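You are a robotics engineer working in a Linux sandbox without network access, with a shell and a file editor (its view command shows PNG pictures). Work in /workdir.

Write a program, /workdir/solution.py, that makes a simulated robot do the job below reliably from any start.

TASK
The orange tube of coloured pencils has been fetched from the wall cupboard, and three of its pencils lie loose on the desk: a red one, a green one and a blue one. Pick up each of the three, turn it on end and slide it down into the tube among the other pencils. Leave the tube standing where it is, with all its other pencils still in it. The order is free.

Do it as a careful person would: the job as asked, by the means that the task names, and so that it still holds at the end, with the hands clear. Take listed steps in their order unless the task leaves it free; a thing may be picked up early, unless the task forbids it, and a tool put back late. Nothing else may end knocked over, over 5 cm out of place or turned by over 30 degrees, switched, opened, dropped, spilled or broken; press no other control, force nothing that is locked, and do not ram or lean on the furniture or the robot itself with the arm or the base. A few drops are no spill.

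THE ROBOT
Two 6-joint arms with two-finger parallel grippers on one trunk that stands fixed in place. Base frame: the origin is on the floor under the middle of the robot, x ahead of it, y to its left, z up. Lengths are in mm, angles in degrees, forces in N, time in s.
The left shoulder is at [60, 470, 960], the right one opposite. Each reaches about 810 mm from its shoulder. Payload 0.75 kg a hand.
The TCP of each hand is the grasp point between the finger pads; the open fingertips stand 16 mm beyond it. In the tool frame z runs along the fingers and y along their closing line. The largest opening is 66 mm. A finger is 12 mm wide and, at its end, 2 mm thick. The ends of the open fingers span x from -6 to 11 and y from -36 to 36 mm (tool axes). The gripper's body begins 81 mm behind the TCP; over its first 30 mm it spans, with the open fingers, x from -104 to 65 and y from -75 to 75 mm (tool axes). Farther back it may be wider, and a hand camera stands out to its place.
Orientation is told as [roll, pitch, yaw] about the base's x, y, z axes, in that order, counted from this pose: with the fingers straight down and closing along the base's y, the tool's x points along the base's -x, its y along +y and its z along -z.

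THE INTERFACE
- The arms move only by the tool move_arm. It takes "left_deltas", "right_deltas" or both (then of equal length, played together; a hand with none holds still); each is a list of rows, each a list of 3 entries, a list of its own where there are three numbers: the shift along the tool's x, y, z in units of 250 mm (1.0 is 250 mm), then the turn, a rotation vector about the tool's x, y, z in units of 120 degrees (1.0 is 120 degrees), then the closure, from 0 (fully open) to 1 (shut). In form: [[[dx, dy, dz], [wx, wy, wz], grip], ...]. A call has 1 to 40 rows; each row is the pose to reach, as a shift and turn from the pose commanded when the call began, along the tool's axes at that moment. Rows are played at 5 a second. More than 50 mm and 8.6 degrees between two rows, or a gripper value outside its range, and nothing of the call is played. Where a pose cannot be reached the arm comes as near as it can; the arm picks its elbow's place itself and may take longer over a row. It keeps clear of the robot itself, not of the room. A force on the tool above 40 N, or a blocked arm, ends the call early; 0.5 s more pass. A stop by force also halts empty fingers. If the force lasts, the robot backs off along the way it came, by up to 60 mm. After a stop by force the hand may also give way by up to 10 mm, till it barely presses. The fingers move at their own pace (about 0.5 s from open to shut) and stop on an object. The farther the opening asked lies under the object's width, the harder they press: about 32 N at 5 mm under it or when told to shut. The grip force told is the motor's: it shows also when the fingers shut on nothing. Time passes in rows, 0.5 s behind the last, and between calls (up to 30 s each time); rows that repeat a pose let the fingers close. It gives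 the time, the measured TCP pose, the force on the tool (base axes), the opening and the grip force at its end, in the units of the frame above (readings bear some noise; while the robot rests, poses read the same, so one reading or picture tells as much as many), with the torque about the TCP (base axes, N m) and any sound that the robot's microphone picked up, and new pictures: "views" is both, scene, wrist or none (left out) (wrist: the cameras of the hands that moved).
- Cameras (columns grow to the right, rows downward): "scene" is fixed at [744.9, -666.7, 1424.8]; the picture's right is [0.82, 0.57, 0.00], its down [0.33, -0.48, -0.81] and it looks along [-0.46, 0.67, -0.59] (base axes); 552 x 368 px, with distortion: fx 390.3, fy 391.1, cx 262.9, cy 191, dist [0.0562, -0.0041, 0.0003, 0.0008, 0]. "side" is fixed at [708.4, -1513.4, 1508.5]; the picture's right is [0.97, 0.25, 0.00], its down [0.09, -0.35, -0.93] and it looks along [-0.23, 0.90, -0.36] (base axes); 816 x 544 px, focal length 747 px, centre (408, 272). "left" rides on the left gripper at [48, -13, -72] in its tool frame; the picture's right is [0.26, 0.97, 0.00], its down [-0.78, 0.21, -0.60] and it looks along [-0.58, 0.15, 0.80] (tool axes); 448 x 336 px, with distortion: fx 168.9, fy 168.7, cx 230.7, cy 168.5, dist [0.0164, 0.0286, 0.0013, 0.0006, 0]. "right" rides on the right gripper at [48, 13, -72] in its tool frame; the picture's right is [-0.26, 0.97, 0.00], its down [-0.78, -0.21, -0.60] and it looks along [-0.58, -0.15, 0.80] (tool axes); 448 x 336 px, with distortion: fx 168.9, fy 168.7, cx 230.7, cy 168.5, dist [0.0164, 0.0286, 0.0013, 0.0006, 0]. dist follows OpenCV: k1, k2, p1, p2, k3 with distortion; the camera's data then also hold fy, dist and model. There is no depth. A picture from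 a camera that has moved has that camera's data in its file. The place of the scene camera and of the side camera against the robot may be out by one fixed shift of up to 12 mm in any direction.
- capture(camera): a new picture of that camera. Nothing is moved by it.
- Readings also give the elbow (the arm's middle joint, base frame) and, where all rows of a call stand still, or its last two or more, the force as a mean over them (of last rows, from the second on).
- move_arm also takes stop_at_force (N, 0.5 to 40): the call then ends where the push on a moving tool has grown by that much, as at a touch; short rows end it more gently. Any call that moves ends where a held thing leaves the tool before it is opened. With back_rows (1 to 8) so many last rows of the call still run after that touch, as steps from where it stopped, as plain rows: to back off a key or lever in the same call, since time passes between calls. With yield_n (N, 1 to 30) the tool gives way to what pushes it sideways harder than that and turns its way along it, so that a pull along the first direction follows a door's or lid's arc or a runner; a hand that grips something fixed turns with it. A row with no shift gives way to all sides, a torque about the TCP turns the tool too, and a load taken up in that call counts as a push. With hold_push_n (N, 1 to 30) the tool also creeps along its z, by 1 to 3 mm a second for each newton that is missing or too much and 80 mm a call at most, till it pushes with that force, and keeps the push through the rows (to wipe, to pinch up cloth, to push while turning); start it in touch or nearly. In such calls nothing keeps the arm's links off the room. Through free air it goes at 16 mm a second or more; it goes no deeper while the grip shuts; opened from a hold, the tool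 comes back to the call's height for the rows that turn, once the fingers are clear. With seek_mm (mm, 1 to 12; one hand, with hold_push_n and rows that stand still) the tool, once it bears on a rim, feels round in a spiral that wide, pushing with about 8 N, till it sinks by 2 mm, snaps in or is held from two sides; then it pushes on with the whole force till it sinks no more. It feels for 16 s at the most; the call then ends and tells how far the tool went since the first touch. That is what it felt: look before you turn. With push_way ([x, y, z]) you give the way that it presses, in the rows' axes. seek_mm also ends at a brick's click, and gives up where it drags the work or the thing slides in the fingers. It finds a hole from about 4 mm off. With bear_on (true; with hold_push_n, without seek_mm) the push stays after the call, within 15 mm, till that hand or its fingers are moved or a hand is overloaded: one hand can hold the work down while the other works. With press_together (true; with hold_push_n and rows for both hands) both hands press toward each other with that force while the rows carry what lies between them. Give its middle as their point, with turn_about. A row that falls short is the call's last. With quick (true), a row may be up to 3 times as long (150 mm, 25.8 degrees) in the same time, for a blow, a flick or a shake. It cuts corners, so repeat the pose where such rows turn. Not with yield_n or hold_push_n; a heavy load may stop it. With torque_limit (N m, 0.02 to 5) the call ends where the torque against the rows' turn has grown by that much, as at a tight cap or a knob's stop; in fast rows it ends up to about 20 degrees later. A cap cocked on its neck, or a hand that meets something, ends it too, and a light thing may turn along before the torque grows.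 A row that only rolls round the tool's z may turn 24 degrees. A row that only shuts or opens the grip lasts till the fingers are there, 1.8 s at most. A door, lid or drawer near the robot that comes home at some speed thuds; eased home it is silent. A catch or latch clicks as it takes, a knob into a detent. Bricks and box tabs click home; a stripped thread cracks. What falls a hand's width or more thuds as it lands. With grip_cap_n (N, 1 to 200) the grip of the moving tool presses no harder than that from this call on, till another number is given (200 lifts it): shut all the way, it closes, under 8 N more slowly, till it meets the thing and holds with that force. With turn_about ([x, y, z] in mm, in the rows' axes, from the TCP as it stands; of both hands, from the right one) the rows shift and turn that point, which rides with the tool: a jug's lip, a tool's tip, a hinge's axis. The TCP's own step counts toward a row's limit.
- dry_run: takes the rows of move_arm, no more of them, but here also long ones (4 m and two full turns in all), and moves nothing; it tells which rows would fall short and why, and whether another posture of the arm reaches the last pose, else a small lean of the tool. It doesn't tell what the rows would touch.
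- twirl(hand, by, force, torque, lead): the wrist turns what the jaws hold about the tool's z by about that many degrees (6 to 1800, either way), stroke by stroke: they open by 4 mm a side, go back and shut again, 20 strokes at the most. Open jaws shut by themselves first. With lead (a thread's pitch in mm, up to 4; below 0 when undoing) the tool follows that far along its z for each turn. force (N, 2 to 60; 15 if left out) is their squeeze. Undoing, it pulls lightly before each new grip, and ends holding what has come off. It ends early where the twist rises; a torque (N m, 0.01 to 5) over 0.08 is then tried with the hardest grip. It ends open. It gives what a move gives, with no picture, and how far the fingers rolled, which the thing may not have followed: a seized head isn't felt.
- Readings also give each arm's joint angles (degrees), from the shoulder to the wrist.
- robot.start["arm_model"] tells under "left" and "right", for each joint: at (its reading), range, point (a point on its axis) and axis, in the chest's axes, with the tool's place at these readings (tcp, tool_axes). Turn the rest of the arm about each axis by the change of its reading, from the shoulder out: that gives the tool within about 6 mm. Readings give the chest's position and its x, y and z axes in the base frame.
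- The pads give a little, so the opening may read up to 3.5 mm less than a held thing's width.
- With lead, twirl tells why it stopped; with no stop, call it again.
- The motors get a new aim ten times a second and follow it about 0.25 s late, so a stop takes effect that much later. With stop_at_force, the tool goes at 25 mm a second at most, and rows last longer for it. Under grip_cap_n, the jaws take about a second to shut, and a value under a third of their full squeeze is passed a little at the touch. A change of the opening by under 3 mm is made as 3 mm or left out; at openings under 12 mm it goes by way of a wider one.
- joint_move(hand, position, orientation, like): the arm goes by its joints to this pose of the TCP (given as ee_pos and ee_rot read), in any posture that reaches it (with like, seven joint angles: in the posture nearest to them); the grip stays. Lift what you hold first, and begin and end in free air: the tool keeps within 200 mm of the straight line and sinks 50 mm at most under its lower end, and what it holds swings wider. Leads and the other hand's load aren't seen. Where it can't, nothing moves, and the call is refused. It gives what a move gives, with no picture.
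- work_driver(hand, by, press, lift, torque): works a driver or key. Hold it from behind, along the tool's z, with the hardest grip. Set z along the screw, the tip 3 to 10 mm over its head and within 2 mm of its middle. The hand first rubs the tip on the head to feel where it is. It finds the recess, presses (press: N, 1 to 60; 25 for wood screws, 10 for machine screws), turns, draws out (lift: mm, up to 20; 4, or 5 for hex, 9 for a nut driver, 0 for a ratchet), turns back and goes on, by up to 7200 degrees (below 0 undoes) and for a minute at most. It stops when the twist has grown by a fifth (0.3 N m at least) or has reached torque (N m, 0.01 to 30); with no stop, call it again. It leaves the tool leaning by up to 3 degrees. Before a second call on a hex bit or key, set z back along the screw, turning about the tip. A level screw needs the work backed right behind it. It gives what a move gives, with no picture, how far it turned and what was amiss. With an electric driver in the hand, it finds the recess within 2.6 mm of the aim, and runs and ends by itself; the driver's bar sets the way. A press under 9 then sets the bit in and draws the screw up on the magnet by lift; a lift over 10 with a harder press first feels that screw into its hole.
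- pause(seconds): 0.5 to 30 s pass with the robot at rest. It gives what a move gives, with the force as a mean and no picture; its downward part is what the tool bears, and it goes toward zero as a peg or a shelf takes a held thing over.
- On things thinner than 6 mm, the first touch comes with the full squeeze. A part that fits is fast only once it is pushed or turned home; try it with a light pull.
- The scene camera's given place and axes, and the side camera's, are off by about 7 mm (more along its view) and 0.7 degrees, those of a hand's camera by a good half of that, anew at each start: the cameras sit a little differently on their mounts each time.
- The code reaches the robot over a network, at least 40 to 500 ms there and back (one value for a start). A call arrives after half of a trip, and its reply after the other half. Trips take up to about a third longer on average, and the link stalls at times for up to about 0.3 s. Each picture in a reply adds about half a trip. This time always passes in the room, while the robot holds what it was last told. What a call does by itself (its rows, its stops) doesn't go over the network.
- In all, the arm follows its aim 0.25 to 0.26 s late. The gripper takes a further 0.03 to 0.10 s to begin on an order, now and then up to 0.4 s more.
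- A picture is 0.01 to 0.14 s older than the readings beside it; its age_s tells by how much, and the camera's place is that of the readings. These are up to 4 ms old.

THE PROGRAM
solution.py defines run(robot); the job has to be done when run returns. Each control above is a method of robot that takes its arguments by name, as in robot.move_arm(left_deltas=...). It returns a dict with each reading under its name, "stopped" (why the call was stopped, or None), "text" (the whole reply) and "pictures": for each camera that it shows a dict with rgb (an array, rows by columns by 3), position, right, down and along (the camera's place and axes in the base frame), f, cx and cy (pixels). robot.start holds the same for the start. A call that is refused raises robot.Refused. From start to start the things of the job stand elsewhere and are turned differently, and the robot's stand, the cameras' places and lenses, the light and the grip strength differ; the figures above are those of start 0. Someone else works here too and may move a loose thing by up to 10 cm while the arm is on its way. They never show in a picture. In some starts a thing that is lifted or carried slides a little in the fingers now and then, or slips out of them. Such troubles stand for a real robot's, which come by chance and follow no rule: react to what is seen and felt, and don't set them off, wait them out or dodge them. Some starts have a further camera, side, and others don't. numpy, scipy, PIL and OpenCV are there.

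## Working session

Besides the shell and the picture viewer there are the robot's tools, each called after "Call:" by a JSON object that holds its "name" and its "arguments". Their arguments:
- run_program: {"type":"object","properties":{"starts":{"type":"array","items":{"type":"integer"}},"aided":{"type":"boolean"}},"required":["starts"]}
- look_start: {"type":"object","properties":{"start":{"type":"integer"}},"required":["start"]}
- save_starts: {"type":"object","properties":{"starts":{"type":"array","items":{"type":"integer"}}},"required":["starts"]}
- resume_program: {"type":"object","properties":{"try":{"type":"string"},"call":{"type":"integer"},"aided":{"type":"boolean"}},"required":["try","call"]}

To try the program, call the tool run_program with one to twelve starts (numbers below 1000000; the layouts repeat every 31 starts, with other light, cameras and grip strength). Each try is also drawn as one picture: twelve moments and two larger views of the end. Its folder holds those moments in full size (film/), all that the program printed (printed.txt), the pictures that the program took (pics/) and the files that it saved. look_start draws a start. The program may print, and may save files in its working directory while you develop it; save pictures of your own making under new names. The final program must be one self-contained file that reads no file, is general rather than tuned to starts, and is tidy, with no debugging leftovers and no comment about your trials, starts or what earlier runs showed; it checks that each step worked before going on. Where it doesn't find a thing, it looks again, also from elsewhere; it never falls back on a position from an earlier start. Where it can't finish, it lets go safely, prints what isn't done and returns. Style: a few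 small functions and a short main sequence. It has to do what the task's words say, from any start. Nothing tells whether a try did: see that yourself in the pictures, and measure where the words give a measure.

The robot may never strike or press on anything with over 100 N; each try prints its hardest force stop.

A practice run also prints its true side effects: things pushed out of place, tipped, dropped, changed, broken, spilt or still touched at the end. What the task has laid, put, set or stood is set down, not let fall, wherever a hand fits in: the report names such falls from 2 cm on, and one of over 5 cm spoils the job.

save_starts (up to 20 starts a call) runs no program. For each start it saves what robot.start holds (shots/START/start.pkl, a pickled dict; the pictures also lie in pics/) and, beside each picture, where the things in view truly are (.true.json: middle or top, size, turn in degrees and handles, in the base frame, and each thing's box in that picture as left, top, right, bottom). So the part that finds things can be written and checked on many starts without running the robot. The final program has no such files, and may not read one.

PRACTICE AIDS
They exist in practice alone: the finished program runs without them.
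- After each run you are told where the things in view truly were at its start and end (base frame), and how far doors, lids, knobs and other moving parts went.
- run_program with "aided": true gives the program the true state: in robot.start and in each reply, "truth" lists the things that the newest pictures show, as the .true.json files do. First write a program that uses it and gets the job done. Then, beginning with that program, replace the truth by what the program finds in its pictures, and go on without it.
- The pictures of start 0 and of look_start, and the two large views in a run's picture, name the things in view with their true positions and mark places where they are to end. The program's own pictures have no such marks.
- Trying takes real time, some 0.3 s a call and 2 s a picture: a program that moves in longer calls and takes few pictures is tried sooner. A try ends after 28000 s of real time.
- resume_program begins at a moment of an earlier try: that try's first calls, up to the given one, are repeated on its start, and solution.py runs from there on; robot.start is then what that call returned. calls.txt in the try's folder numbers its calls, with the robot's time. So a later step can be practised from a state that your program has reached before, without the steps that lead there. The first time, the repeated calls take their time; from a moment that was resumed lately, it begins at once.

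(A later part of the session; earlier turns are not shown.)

View /workdir/v/a.png

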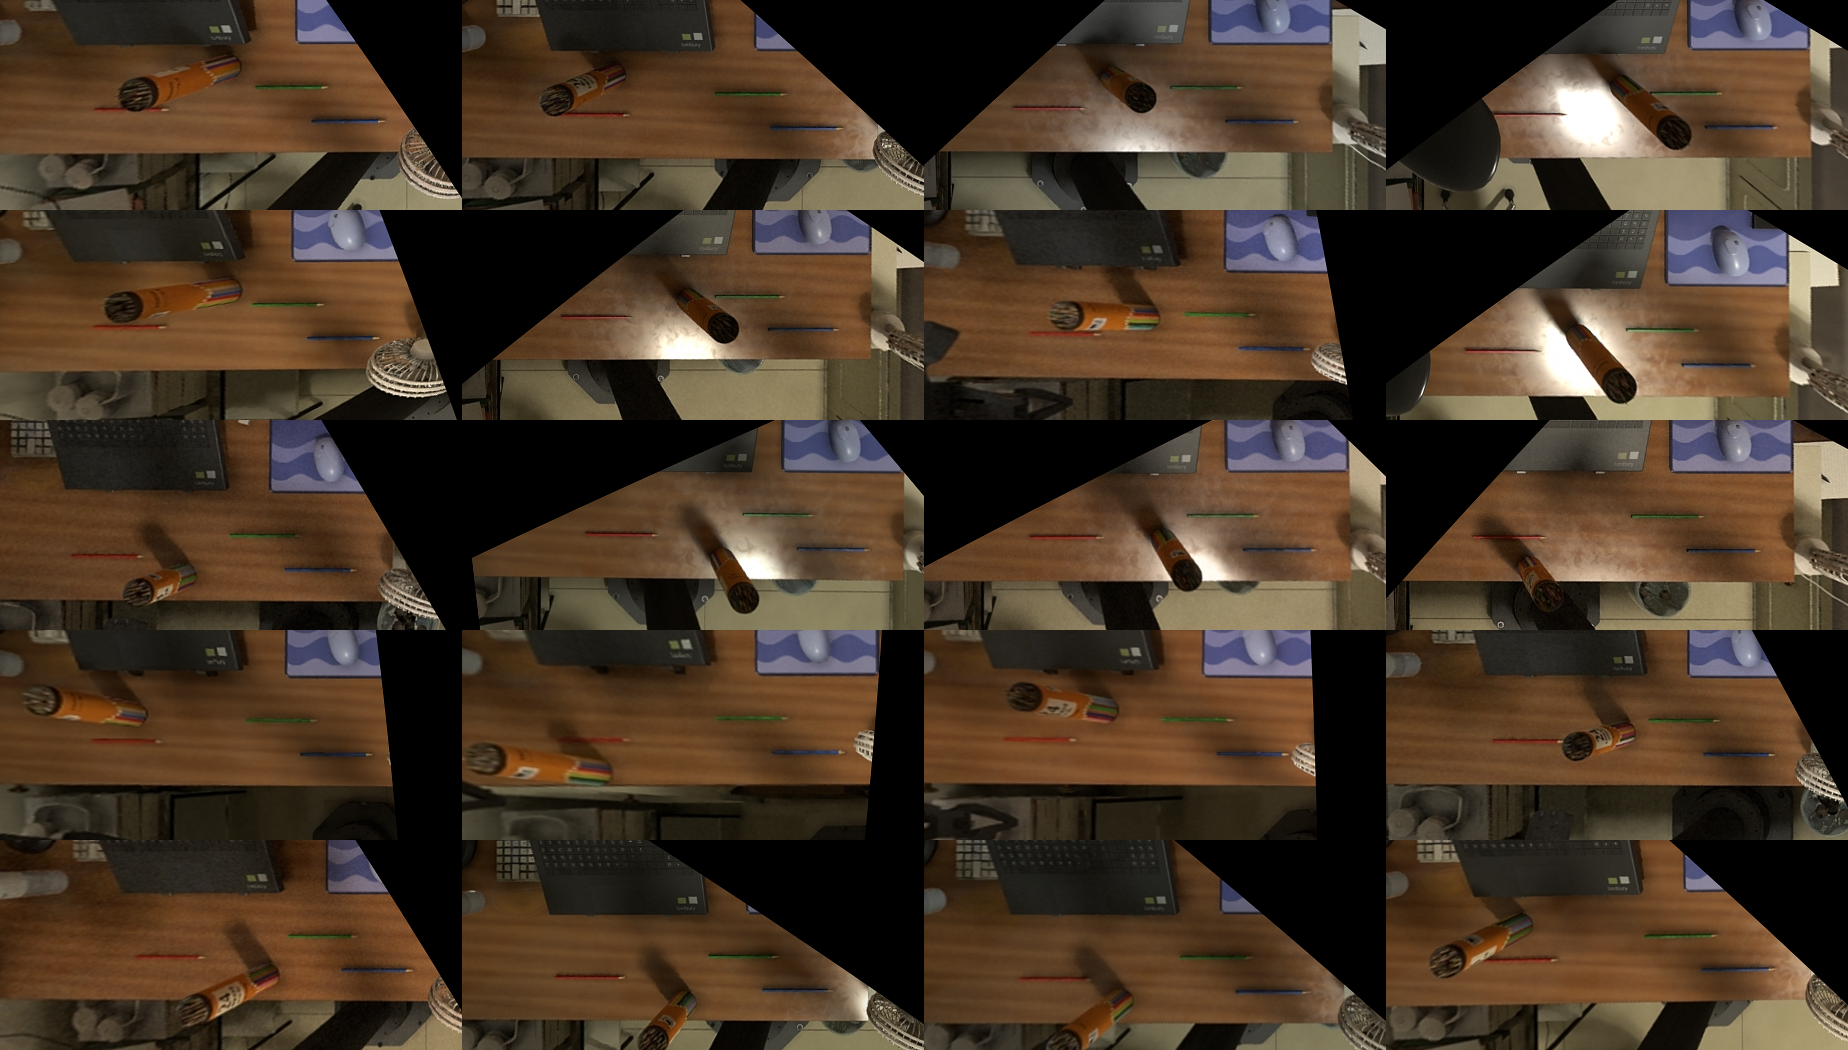

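```bash
cd /workdir && ls && cat base_exp.py && cat lib.py && cat mont.py
```

```text
base_exp.py
lib.py
mont.py
pics
runs
shots
solution.py
start0
summ.py
t1.py
t2.py
t3.py
v
import pickle, numpy as np, cv2
from scipy.spatial.transform import Rotation as Rot
DOWN=np.diag([-1.,1,-1])
np.set_printoptions(precision=2,suppress=True,linewidth=200)
def unit(v): v=np.asarray(v,float); return v/np.linalg.norm(v)
def rot(a,d): return Rot.from_euler(a,d,degrees=True).as_matrix()
TT=np.array([[0,0,1.],[0,1,0],[-1,0,0]])
UP,FORE,HAND,BEND=305.85,300.,199.7,11.22
LO=np.array([-175,-104,2,-175,-105,-175.]); HI=np.array([175,70,178,175,126,175.])
def sg(side): return -1 if side=='left' else 1
def shoulder(side): return np.array([60,-470.*sg(side),960])
def fk(side,q):
    s=sg(side); A=rot('z',s*q[0]); B=A@rot('y',q[1]+q[2]-90)
    R=B@rot('x',s*q[3])@rot('y',q[4])@rot('x',s*q[5])@TT
    return shoulder(side)+A@rot('y',q[1]+BEND)@[0,0,UP]+B[:,0]*FORE+R[:,2]*HAND,R
def ik(side,p,R,check=True):
    s=sg(side); w=p-R[:,2]*HAND-shoulder(side); r=np.hypot(w[0],w[1]); d=np.linalg.norm(w)
    if d>UP+FORE-1: raise ValueError(f'far {d}')
    h=np.degrees(np.arctan2(w[1],w[0])); el=np.degrees(np.arctan2(w[2],r))
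    a=np.degrees(np.arccos((UP**2+d*d-FORE**2)/(2*UP*d))); b=np.degrees(np.arccos((FORE**2+d*d-UP**2)/(2*FORE*d)))
    q2=90-el-a-BEND; q3=90-(el-b)-q2
    M=(rot('z',h)@rot('y',q2+q3-90)).T@R@TT.T
    q=np.array([s*h,q2,q3,s*np.degrees(np.arctan2(M[1,0],-M[2,0])),np.degrees(np.arccos(M[0,0])),s*np.degrees(np.arctan2(M[0,1],M[0,2]))])
    if check and (np.any(q<LO) or np.any(q>HI)): raise ValueError(f'limit {q}')
    return q
def frame(z,x):
    z=unit(z); y=unit(np.cross(z,x)); return np.array([np.cross(y,z),y,z]).T
def aim(az,dip): return rot('z',az)@rot('y',dip)@[1,0,0]
class Log:
    def __init__(s,robot): s.r=robot; s.log=[('start',{},robot.start)]; s.start=robot.start; s.Refused=robot.Refused; s.last=robot.start; s.extra=[]
    def __getattr__(s,n):
        def f(**k):
            o=getattr(s.r,n)(**k); s.log.append((n,k,o))
            if 'left_ee_pos' in o: s.last=o
            return o
        return f
    def save(s): pickle.dump(s.log,open('log.pkl','wb')); pickle.dump(s.extra,open('extra.pkl','wb'))
class Arm:
    def __init__(s,r,side):
        s.r=r; s.side=side; s.grip=1-r.start[side+'_width']/66; s.grip=min(1,max(0,s.grip)); s.cp,s.cR=s.pose()
        if r.start[side+'_grasp_force']>3: s.grip=1
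    def pose(s):
        o=s.r.last
        return np.array(o[s.side+'_ee_pos']),rot('xyz',o[s.side+'_ee_rot'])@DOWN
    def q(s): return ik(s.side,*s.pose(),False)
    def cq(s): return ik(s.side,s.cp,s.cR,False)
    def rep(s,o,tag):
        q,Q=s.pose()
        s.r.extra.append((len(s.r.log)-1,s.side,tag,s.cq(),s.q(),s.cp,q,o[s.side+'_ft_force']))
        print(len(s.r.log)-1,s.side[0],tag,'t',o['time_s'],'p',q,'err',(q-s.cp).round(1),'q',s.q().round(),'dq',s.q()-s.cq(),'F',o.get(s.side+'_mean force',o[s.side+'_ft_force']),'w',o[s.side+'_width'],o[s.side+'_grasp_force'],o['stopped'] or '',[v for k,v in o.items() if 'reach' in k] or '')
    def jm(s,p,R,tag='jm'):
        p=np.array(p,float); q=ik(s.side,p,R)
        o=s.r.joint_move(hand=s.side,position=list(p),orientation=list(Rot.from_matrix(R@DOWN).as_euler('xyz',degrees=True)),like=list(np.insert(q,2,0)))
        s.cp,s.cR=p,R; s.rep(o,tag); return o
    def rows(s,poses,grip=None,tag='',**k):
        if grip is not None: s.grip=grip
        rows=[[list(s.cR.T@(p-s.cp)/250),list(Rot.from_matrix(s.cR.T@R).as_rotvec(degrees=True)/120),s.grip] for p,R in poses]
        o=s.r.move_arm(**{s.side+'_deltas':rows},**k)
        s.cp,s.cR=poses[-1]; s.rep(o,tag); return o
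    def cmd(s,p,R,grip=None,step=30,ang=6,hold=0,**k):
        p=np.array(p,float); ik(s.side,p,R)
        w=Rot.from_matrix(s.cR.T@R).as_rotvec()
        n=int(max(1,np.ceil(np.linalg.norm(p-s.cp)/step),np.ceil(np.degrees(np.linalg.norm(w))/ang)))
        return s.rows([(s.cp+(p-s.cp)*t,s.cR@Rot.from_rotvec(w*t).as_matrix()) for t in list(np.arange(1,n+1)/n)+[1]*hold],grip,**k)
    def js(s,p,R,**k):
        q0,q1=s.cq(),ik(s.side,np.array(p,float),R)
        for n in range(1,80):
            P=[fk(s.side,q0+(q1-q0)*t/n) for t in range(n+1)]
            if all(np.linalg.norm(a[0]-b[0])<40 and Rot.from_matrix(a[1].T@b[1]).magnitude()<0.14 for a,b in zip(P,P[1:])): break
        if n>40: s.rows(P[1:41]); P=P[40:]
        return s.rows(P[1:],**k)
    def goto(s,p,R,n=2,**k):
        p=np.array(p,float)
        for i in range(n):
            q,Q=s.pose()
            o=s.cmd(s.cp+p-q if i else p,R@Q.T@s.cR if i else R,**(k if i==n-1 else {a:b for a,b in k.items() if a!='views'}))
        return o
def truth(o,name):
    for t in o.get('truth',[]):
        if name in t['name']: return t
def run(robot):
    r=Log(robot)
    try: main(r)
    finally: r.save()
import json,glob,pickle,os,cv2
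import numpy as np
def load(s):
    T={}
    for f in glob.glob(f'shots/{s}/pics/*.true.json'):
        for t in json.load(open(f))['things']: T[t['name']]={**T.get(t['name'],{}),**t}
    return pickle.load(open(f'shots/{s}/start.pkl','rb')),T
def camR(p): 
    U,_,V=np.linalg.svd(np.array([p['right'],p['down'],p['along']],float)); return U@V
def K(p): return np.array([[p['f'],0,p['cx']],[0,p.get('fy',p['f']),p['cy']],[0,0,1.]])
def D(p): return np.array(p.get('dist',np.zeros(5)),float)
def proj(p,X):
    Xc=(np.atleast_2d(X)-p['position'])@camR(p).T
    return cv2.projectPoints(Xc.astype(float),np.zeros(3),np.zeros(3),K(p),D(p))[0][:,0]
N={'red':'bright red coloured pencil','green':'grass green coloured pencil','blue':'royal blue coloured pencil'}
import sys,cv2,numpy as np
def mont(files,out,cols=3,scale=1.0):
    ims=[cv2.imread(f) if isinstance(f,str) else f for f in files]
    ims=[cv2.resize(i,None,fx=scale,fy=scale,interpolation=cv2.INTER_CUBIC if scale>1 else cv2.INTER_AREA) for i in ims]
    h=max(i.shape[0] for i in ims); w=max(i.shape[1] for i in ims)
    rows=(len(ims)+cols-1)//cols
    M=np.zeros((rows*h,cols*w,3),np.uint8)
    for k,i in enumerate(ims):
        if isinstance(files[k],str):
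            cv2.putText(i,files[k].replace('/pics/','/')[-28:-4],(3,12),0,0.4,(0,255,255),1)
        M[k//cols*h:k//cols*h+i.shape[0],k%cols*w:k%cols*w+i.shape[1]]=i
    cv2.imwrite(out,M)
if __name__=='__main__':
    mont(sys.argv[4:],sys.argv[1],int(sys.argv[2]),float(sys.argv[3]))
```

```bash
cd /workdir && sed -n '/^def run/,$p' solution.py | head -150; ls runs; ls runs/008_start1 runs/008_start1/pics | head -80
```

```text
def run(robot):
    r=Log(robot)
    try: main(r)
    finally: r.save()
def show(o):
    t=truth(o,'pencil tube'); p=truth(o,'bright red')
    print('   tube',t['centre'],t['yaw'],t['tilt'],'red',p and (p['centre'],p['tilt'],p['foot_top_z']), 'leaning',[x['tilt'] for x in o['truth'] if 'coloured' in x['name'] and 0<x['tilt']<45])
def main(r):
    L,R=Arm(r,'left'),Arm(r,'right')
    tube=np.array([382,25,916.])
    L.jm([385,150,1000],rot('z',0)@DOWN)
    Q=frame(aim(100,-20),[0,0,1]); c=np.array([385,-120,1060])
    R.js(c-Q@[48,13,-72],Q); r.capture(camera='right')
    Rg=rot('z',90)@DOWN
    L.jm([385,150,1000],Rg); r.capture(camera='right')
    L.jm([385,163,900],Rg)
    L.goto([385,163,790],Rg,views='wrist',grip=0.5)
    L.cmd(L.cp+[0,0,-35],L.cR,step=3,stop_at_force=6,tag='touch'); print(r.last['text'])
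    o=L.cmd(L.cp,L.cR,1.0,views='wrist',tag='shut')
    o=L.cmd(L.cp+[0,0,300],L.cR,views='wrist',tag='lift'); print(truth(o,'bright red'))
    L.js([385,110,1160],frame([0,-1,-.3],[0,0,1])); r.capture(camera='right')
    Ri=frame(aim(-20,1),[0,0,1])
    L.js(tube+[-12,4,210],Ri)
    az=100;Q=frame(aim(az,0),[0,0,1]); c=tube-aim(az,0)*140+[0,0,70]
    R.js(c-Q@[48,13,-72],Q)
    L.cmd(L.cp+[0,0,-20],L.cR,views='wrist')
    o=r.capture(camera='right'); show(o); p=truth(o,'bright red')
    base=L.pose()[0]+np.r_[tube[:2]-p['centre'][:2],929-p['foot_top_z'][0]]
    for off in ([-3,11.5],[11,3],[3,-11],[-10,-5],[6,0],[0,0]):
        off=np.r_[off,0]
        L.jm(base+off+[0,0,45],Ri)
        L.cmd(base+off+[0,0,15],Ri)
        o=L.cmd(base+off+[0,0,-40],Ri,step=3,stop_at_force=4,tag=f'probe {off}'); show(r.capture(camera='right'))
        if not o['stopped']:
            o=L.cmd(base+off+[0,0,-100],Ri,step=5,stop_at_force=4,tag='on'); show(r.capture(camera='right'))
            if not off.any(): break
            L.cmd(base+off+[0,0,45],Ri,step=12)
        else: L.cmd(L.cp+[0,0,45],Ri,step=12)
    L.cmd(L.cp,L.cR,grip=0.7,hold=2);show(r.capture(camera='right'))
    L.cmd(L.cp+[0,0,80],L.cR,views='both');show(r.capture(camera='right'))
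003_start1
004_start1
005_start1
006_start1
007_start1
008_start1
runs/008_start1:
calls.txt
extra.pkl
film
film.png
log.pkl
pics
printed.txt
solution.py

runs/008_start1/pics:
000_left.json
000_left.png
000_right.json
000_right.png
000_scene.json
000_scene.png
000_side.json
000_side.png
004_right.json
004_right.png
006_right.json
006_right.png
009_left.json
009_left.png
012_left.json
012_left.png
013_left.json
013_left.png
016_right.json
016_right.png
021_left.json
021_left.png
022_right.json
022_right.png
027_right.json
027_right.png
029_right.json
029_right.png
036_right.json
036_right.png
038_right.json
038_right.png
045_right.json
045_right.png
047_right.json
047_right.png
054_right.json
054_right.png
056_right.json
056_right.png
062_right.json
062_right.png
069_right.json
069_right.png
071_right.json
071_right.png
073_right.json
073_right.png
074_left.json
074_left.png
074_scene.json
074_scene.png
075_right.json
075_right.png
```

```bash
cd /workdir && python mont.py v/a.png 3 1.0 runs/008_start1/pics/{000_scene,004_right,006_right,009_left,012_left,013_left,016_right,021_left,022_right,027_right,074_scene,075_right}.png; cat runs/008_start1/printed.txt | cut -c1-260 | head -60
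```

```text
1 l jm t 1.4 p [385.1 148.3 981.6] err [  0.1  -1.7 -18.4] q [45. 22. 75. -0. 86. 45.] dq [ 0.18  2.33 -0.04 -0.08  0.04  0.16] F [16.1, -14.3, 2.2] w 65.9 0.1  
2 r  t 5.6 p [ 355.7  -38.6 1044.9] err [-1.9  0.9  5.4] q [ 37.  30. 105. 122.  88.  39.] dq [ 0.04 -0.29 -0.74 -0.79  0.3   0.57] F [1.8, 1.6, 3.3] w 65.9 0.1  
4 l jm t 7.7 p [384.5 150.  982. ] err [ -0.5   0.  -18. ] q [ 45.  22.  75.  -0.  86. 134.] dq [ 0.06  2.04  0.35 -0.03  0.02 -0.31] F [3.5, -4.8, -3.4] w 65.9 0.1  
6 l jm t 9.0 p [383.7 162.  899.4] err [-1.3 -1.  -0.6] q [ 44.  23.  89.  -0.  68. 134.] dq [ 0.25  0.39 -0.5  -0.09  0.75  0.18] F [0.5, -1.8, 5.5] w 65.9 0.0  
7 l  t 10.4 p [384.9 163.6 789.4] err [-0.1  0.6 -0.6] q [ 43.  33.  96.  -0.  52. 133.] dq [-0.01  0.25 -0.33 -0.11  0.58 -0.04] F [2.5, -2.4, 5.2] w 33.0 0.1  
8 l  t 11.2 p [384.9 162.9 787.2] err [-0.2  0.5 -3.4] q [ 43.  34.  96.   0.  51. 133.] dq [-0.02  0.62 -0.35 -0.02  0.3  -0.11] F [3.3, -3.3, 3.9] w 33.0 0.2  
9 l touch t 14.0 p [385.1 163.  764.4] err [0.  0.6 8.8] q [ 43.  36.  96.  -0.  47. 134.] dq [ 0.04 -1.02 -0.22 -0.31  1.59  0.15] F [-2.2, 1.7, 0.1] w 33.0 0.1 stopped in row 11 (left hand): the force on the tool changed by as much as was asked; the commande
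time_s: 14.0
left_ee_pos: [385.1, 163.0, 764.4]
left_ee_rot: [-0.2, 0.0, 90.0]
left_ft_force: [-2.2, 1.7, 0.1]
left_torque: [-0.31, -0.18, 0.04]
left_width: 33.0
left_grasp_force: 0.1
left_joint angles: [43.4, 36.2, 0.0, 96.3, -0.1, 47.3, 133.4]
left_elbow: [224.0, 314.8, 1167.0]
right_ee_pos: [357.1, -39.3, 1042.3]
right_ee_rot: [179.8, 69.9, 100.3]
right_ft_force: [-2.8, -1.1, 2.0]
right_torque: [-0.43, 0.02, -0.23]
right_width: 65.9
right_grasp_force: 0.1
right_joint angles: [36.6, 30.5, 0.0, 105.3, 122.5, 87.6, 38.7]
right_elbow: [223.0, -349.0, 1187.9]
left joints allow a turn about the tool's z of: [300.0, -40.0]
chest position: [-0.0, -0.1, 960.1]
chest axes: [[1.0, 0.0, 0.0], [0.0, 1.0, 0.0], [0.0, 0.0, 1.0]]
stopped in row 11 (left hand): the force on the tool changed by as much as was asked; the commanded pose now lies on the row's line, as far along as the tool got
10 l shut t 15.0 p [384.7 162.1 764.4] err [-0.4 -0.3  8.8] q [ 43.  36.  96.   0.  47. 133.] dq [ 0.06 -1.08 -0.11 -0.01  1.33 -0.23] F [2.73, -3.02, 0.4] w 6.4 33.1  
11 l lift t 17.6 p [ 384.9  161.7 1052.5] err [-0.2 -0.7 -3.1] q [ 43.  19.  66.   0.  96. 133.] dq [ 0.1   1.35 -1.43 -0.05  1.77 -0.09] F [0.2, 0.3, -7.0] w 6.4 32.8  
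{'name': 'bright red coloured pencil', 'centre': [383.0, 216.0, 1043.0], 'size': [7.0, 8.0, 175.0], 'yaw': 169.0, 'tilt': 90, 'foot_top_z': [1039.0, 1046.0]}
12 l  t 20.6 p [ 389.3  107.8 1161.1] err [ 4.3 -2.2  1.1] q [27.  3. 93. 73. 63. 93.] dq [-0.08  1.48 -2.8  -1.97  1.47  2.71] F [14.9, -7.9, 3.7] w 5.8 33.4  
14 l  t 29.4 p [ 379.7   44.5 1133.4] err [ 0.1  3.4 15.5] q [  71.    9.  100. -100.   55.  -61.] dq [-0.09 -1.39 -1.02  1.43 -0.14 -2.  ] F [0.0, -1.6, 5.9] w 5.8 33.0  
15 l  t 30.4 p [ 370.    31.7 1140.4] err [ 0.   2.7 14.4] q [  72.   10.  100. -104.   55.  -66.] dq [ 0.03 -1.14 -1.22  1.71 -0.04 -2.48] F [0.6, 4.7, 1.9] w 5.8 33.3  
16 r  t 31.6 p [377.9 -44.2 948.7] err [-3.1  0.  10.7] q [ 33.  36. 103. 108.  76.  39.] dq [ 0.13 -1.13  0.26  0.01  0.76  0.45] F [-10.3, -7.3, 3.1] w 65.9 0.1  
17 l  t 32.4 p [ 369.7   31.1 1121.9] err [-0.3  2.1 15.9] q [  72.   11.  102. -106.   55.  -61.] dq [-0.02 -1.48 -1.02  1.42 -0.55 -2.47] F [1.4, -1.8, 5.3] w 5.8 33.4  
   tube [382.0, 25.0, 833.0] 104.0 0 red ([393.0, 46.0, 1069.0], 5, [981.0, 1156.0]) leaning [5]
19 l jm t 33.4 p [ 356.8   22.9 1108.9] err [ 1.1  1.3 -6. ] q [  74.   12.  103. -106.   57.  -61.] dq [-0.21  0.18  0.65 -0.14 -0.19  0.47] F [-1.7, 10.0, 0.9] w 5.8 32.8  
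20 l  t 34.2 p [ 356.9   23.1 1081.8] err [ 1.2  1.5 -3.1] q [  74.   15.  105. -108.   58.  -56.] dq [-0.17 -0.02  0.18  0.6  -0.32 -0.17] F [0.8, -0.5, 5.2] w 5.8 33.0  
21 l probe [-3.  11.5  0. ] t 38.6 p [ 356.4   20.6 1026. ] err [ 0.7 -1.  -3.9] q [  74.   21.  108. -113.   62.  -46.] dq [-0.    0.43 -0.37  0.69 -0.31 -0.43] F [1.4, -2.2, 5.7] w 5.8 33.3  
   tube [382.0, 25.0, 833.0] 104.0 0 red ([381.0, 37.0, 975.0], 5, [888.0, 1063.0]) leaning [5]
23 l on t 41.7 p [356.1  22.2 966.8] err [ 0.4  0.6 -3.1] q [  74.   28.  110. -117.   66.  -37.] dq [-0.03  0.11 -0.03  0.57 -0.42 -0.3 ] F [1.9, -3.1, 5.8] w 5.8 32.6  
   tube [382.0, 25.0, 833.0] 104.0 0 red ([381.0, 39.0, 918.0], 4, [830.0, 1005.0]) leaning [4]
25 l  t 45.2 p [ 356.1   16.9 1090.6] err [  0.4  -4.7 -24.3] q [  74.   14.  102. -105.   57.  -62.] dq [ 0.15  2.32  0.38  0.42  0.06 -0.24] F [0.2, -0.7, -8.7] w 5.8 33.4  
26 l jm t 46.1 p [ 368.3   14.5 1105.9] err [-1.4  1.4 -9. ] q [  73.   14.  100. -105.   56.  -62.] dq [ 0.18  0.21  0.8   0.68  0.12 -0.02] F [-5.9, 12.9, -1.1] w 5.8 33.4  
27 l  t 46.9 p [ 369.1   11.5 1082.5] err [-0.6 -1.6 -2.4] q [  73.   17.  101. -108.   57.  -57.] dq [ 0.11  0.15 -0.31  0.91 -0.48 -0.65] F [0.2, -2.3, 5.3] w 5.8 33.4  
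28 l probe [11  3  0] t 51.3 p [ 370.    12.3 1026.1] err [ 0.3 -0.8 -3.8] q [  73.   23.  105. -113.   60.  -47.] dq [ 0.02  0.29 -0.25  0.74 -0.44 -0.47] F [1.7, -2.4, 5.0] w 5.8 32.7  
   tube [382.0, 25.0, 833.0] 104.0 0 red ([395.0, 29.0, 975.0], 4, [888.0, 1063.0]) leaning [4]
30 l on t 54.4 p [370.1  13.4 965.9] err [ 0.4  0.3 -4. ] q [  73.   30.  107. -118.   64.  -38.] dq [-0.01  0.27 -0.1   0.56 -0.35 -0.29] F [0.8, -1.7, 4.4] w 5.8 32.7  
   tube [385.0, 26.0, 834.0] 104.0 2 red ([395.0, 30.0, 917.0], 4, [829.0, 1004.0]) leaning [4, 2, 2, 2, 2, 2, 2, 2, 2, 2, 2, 2, 2]
32 l  t 57.8 p [ 369.8    9.9 1086.8] err [  0.1  -3.2 -28.1] q [  73.   17.  100. -106.   56.  -62.] dq [0.14 2.3  1.03 0.06 0.21 0.39] F [-0.7, -0.9, -8.5] w 5.8 33.0  
33 l jm t 58.6 p [ 363.     0.2 1105.1] err [ 1.3  1.1 -9.8] q [  74.   17.   97. -104.   57.  -64.] dq [-0.19  0.41  0.71  0.29 -0.23  0.03] F [-1.7, 13.5, -0.9] w 5.8 32.6  
34 l  t 59.4 p [ 363.1   -0.7 1080.1] err [ 1.4  0.2 -4.8] q [  74.   19.   99. -106.   58.  -58.] dq [-0.12  0.35 -0.12  0.78 -0.2  -0.25] F [1.3, -1.7, 4.8] w 5.8 32.9  
35 l probe [  3 -11   0] t 63.8 p [ 362.2   -0.  1027. ] err [ 0.5  0.9 -2.9] q [  74.   24.  102. -111.   61.  -49.] dq [-0.02  0.08 -0.02  0.78 -0.23 -0.44] F [2.2, -2.1, 6.2] w 5.8 33.2  
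   tube [382.0, 25.0, 833.0] 104.0 0 red ([387.0, 16.0, 976.0], 4, [888.0, 1063.0]) leaning [4, 1, 9, 10, 6, 1, 7, 6]
37 l on t 67.0 p [362.3  -0.6 965.7] err [ 0.6  0.3 -4.2] q [  74.   32.  104. -116.   64.  -39.] dq [-0.04  0.3  -0.11  0.55 -0.36 -0.16] F [1.6, -2.3, 5.5] w 5.8 33.0  
   tube [382.0, 26.0, 833.0] 104.0 0 red ([387.0, 16.0, 916.0], 4, [829.0, 1004.0]) leaning [4, 7, 4, 3, 3, 4]
39 l  t 70.3 p [ 362.1   -5.  1086.8] err [  0.4  -4.1 -28.1] q [  74.   19.   97. -104.   57.  -64.] dq [0.12 2.4  0.73 0.27 0.1  0.06] F [-0.6, -0.5, -8.4] w 5.8 32.9  
40 l jm t 71.2 p [ 352.1   -0.6 1092.8] err [  3.4  -5.7 -22.1] q [  75.   17.   98. -104.   58.  -64.] dq [-0.24  2.44 -0.23  0.3  -0.3  -0.35] F [5.4, -15.3, -2.3] w 5.8 33.0  
41 l  t 72.0 p [ 350.3    5.  1081.6] err [ 1.6 -0.1 -3.3] q [  76.   17.  101. -106.   59.  -58.] dq [-0.17  0.23 -0.24  0.82 -0.4  -0.46] F [2.1, -2.4, 5.3] w 5.8 33.1  
```

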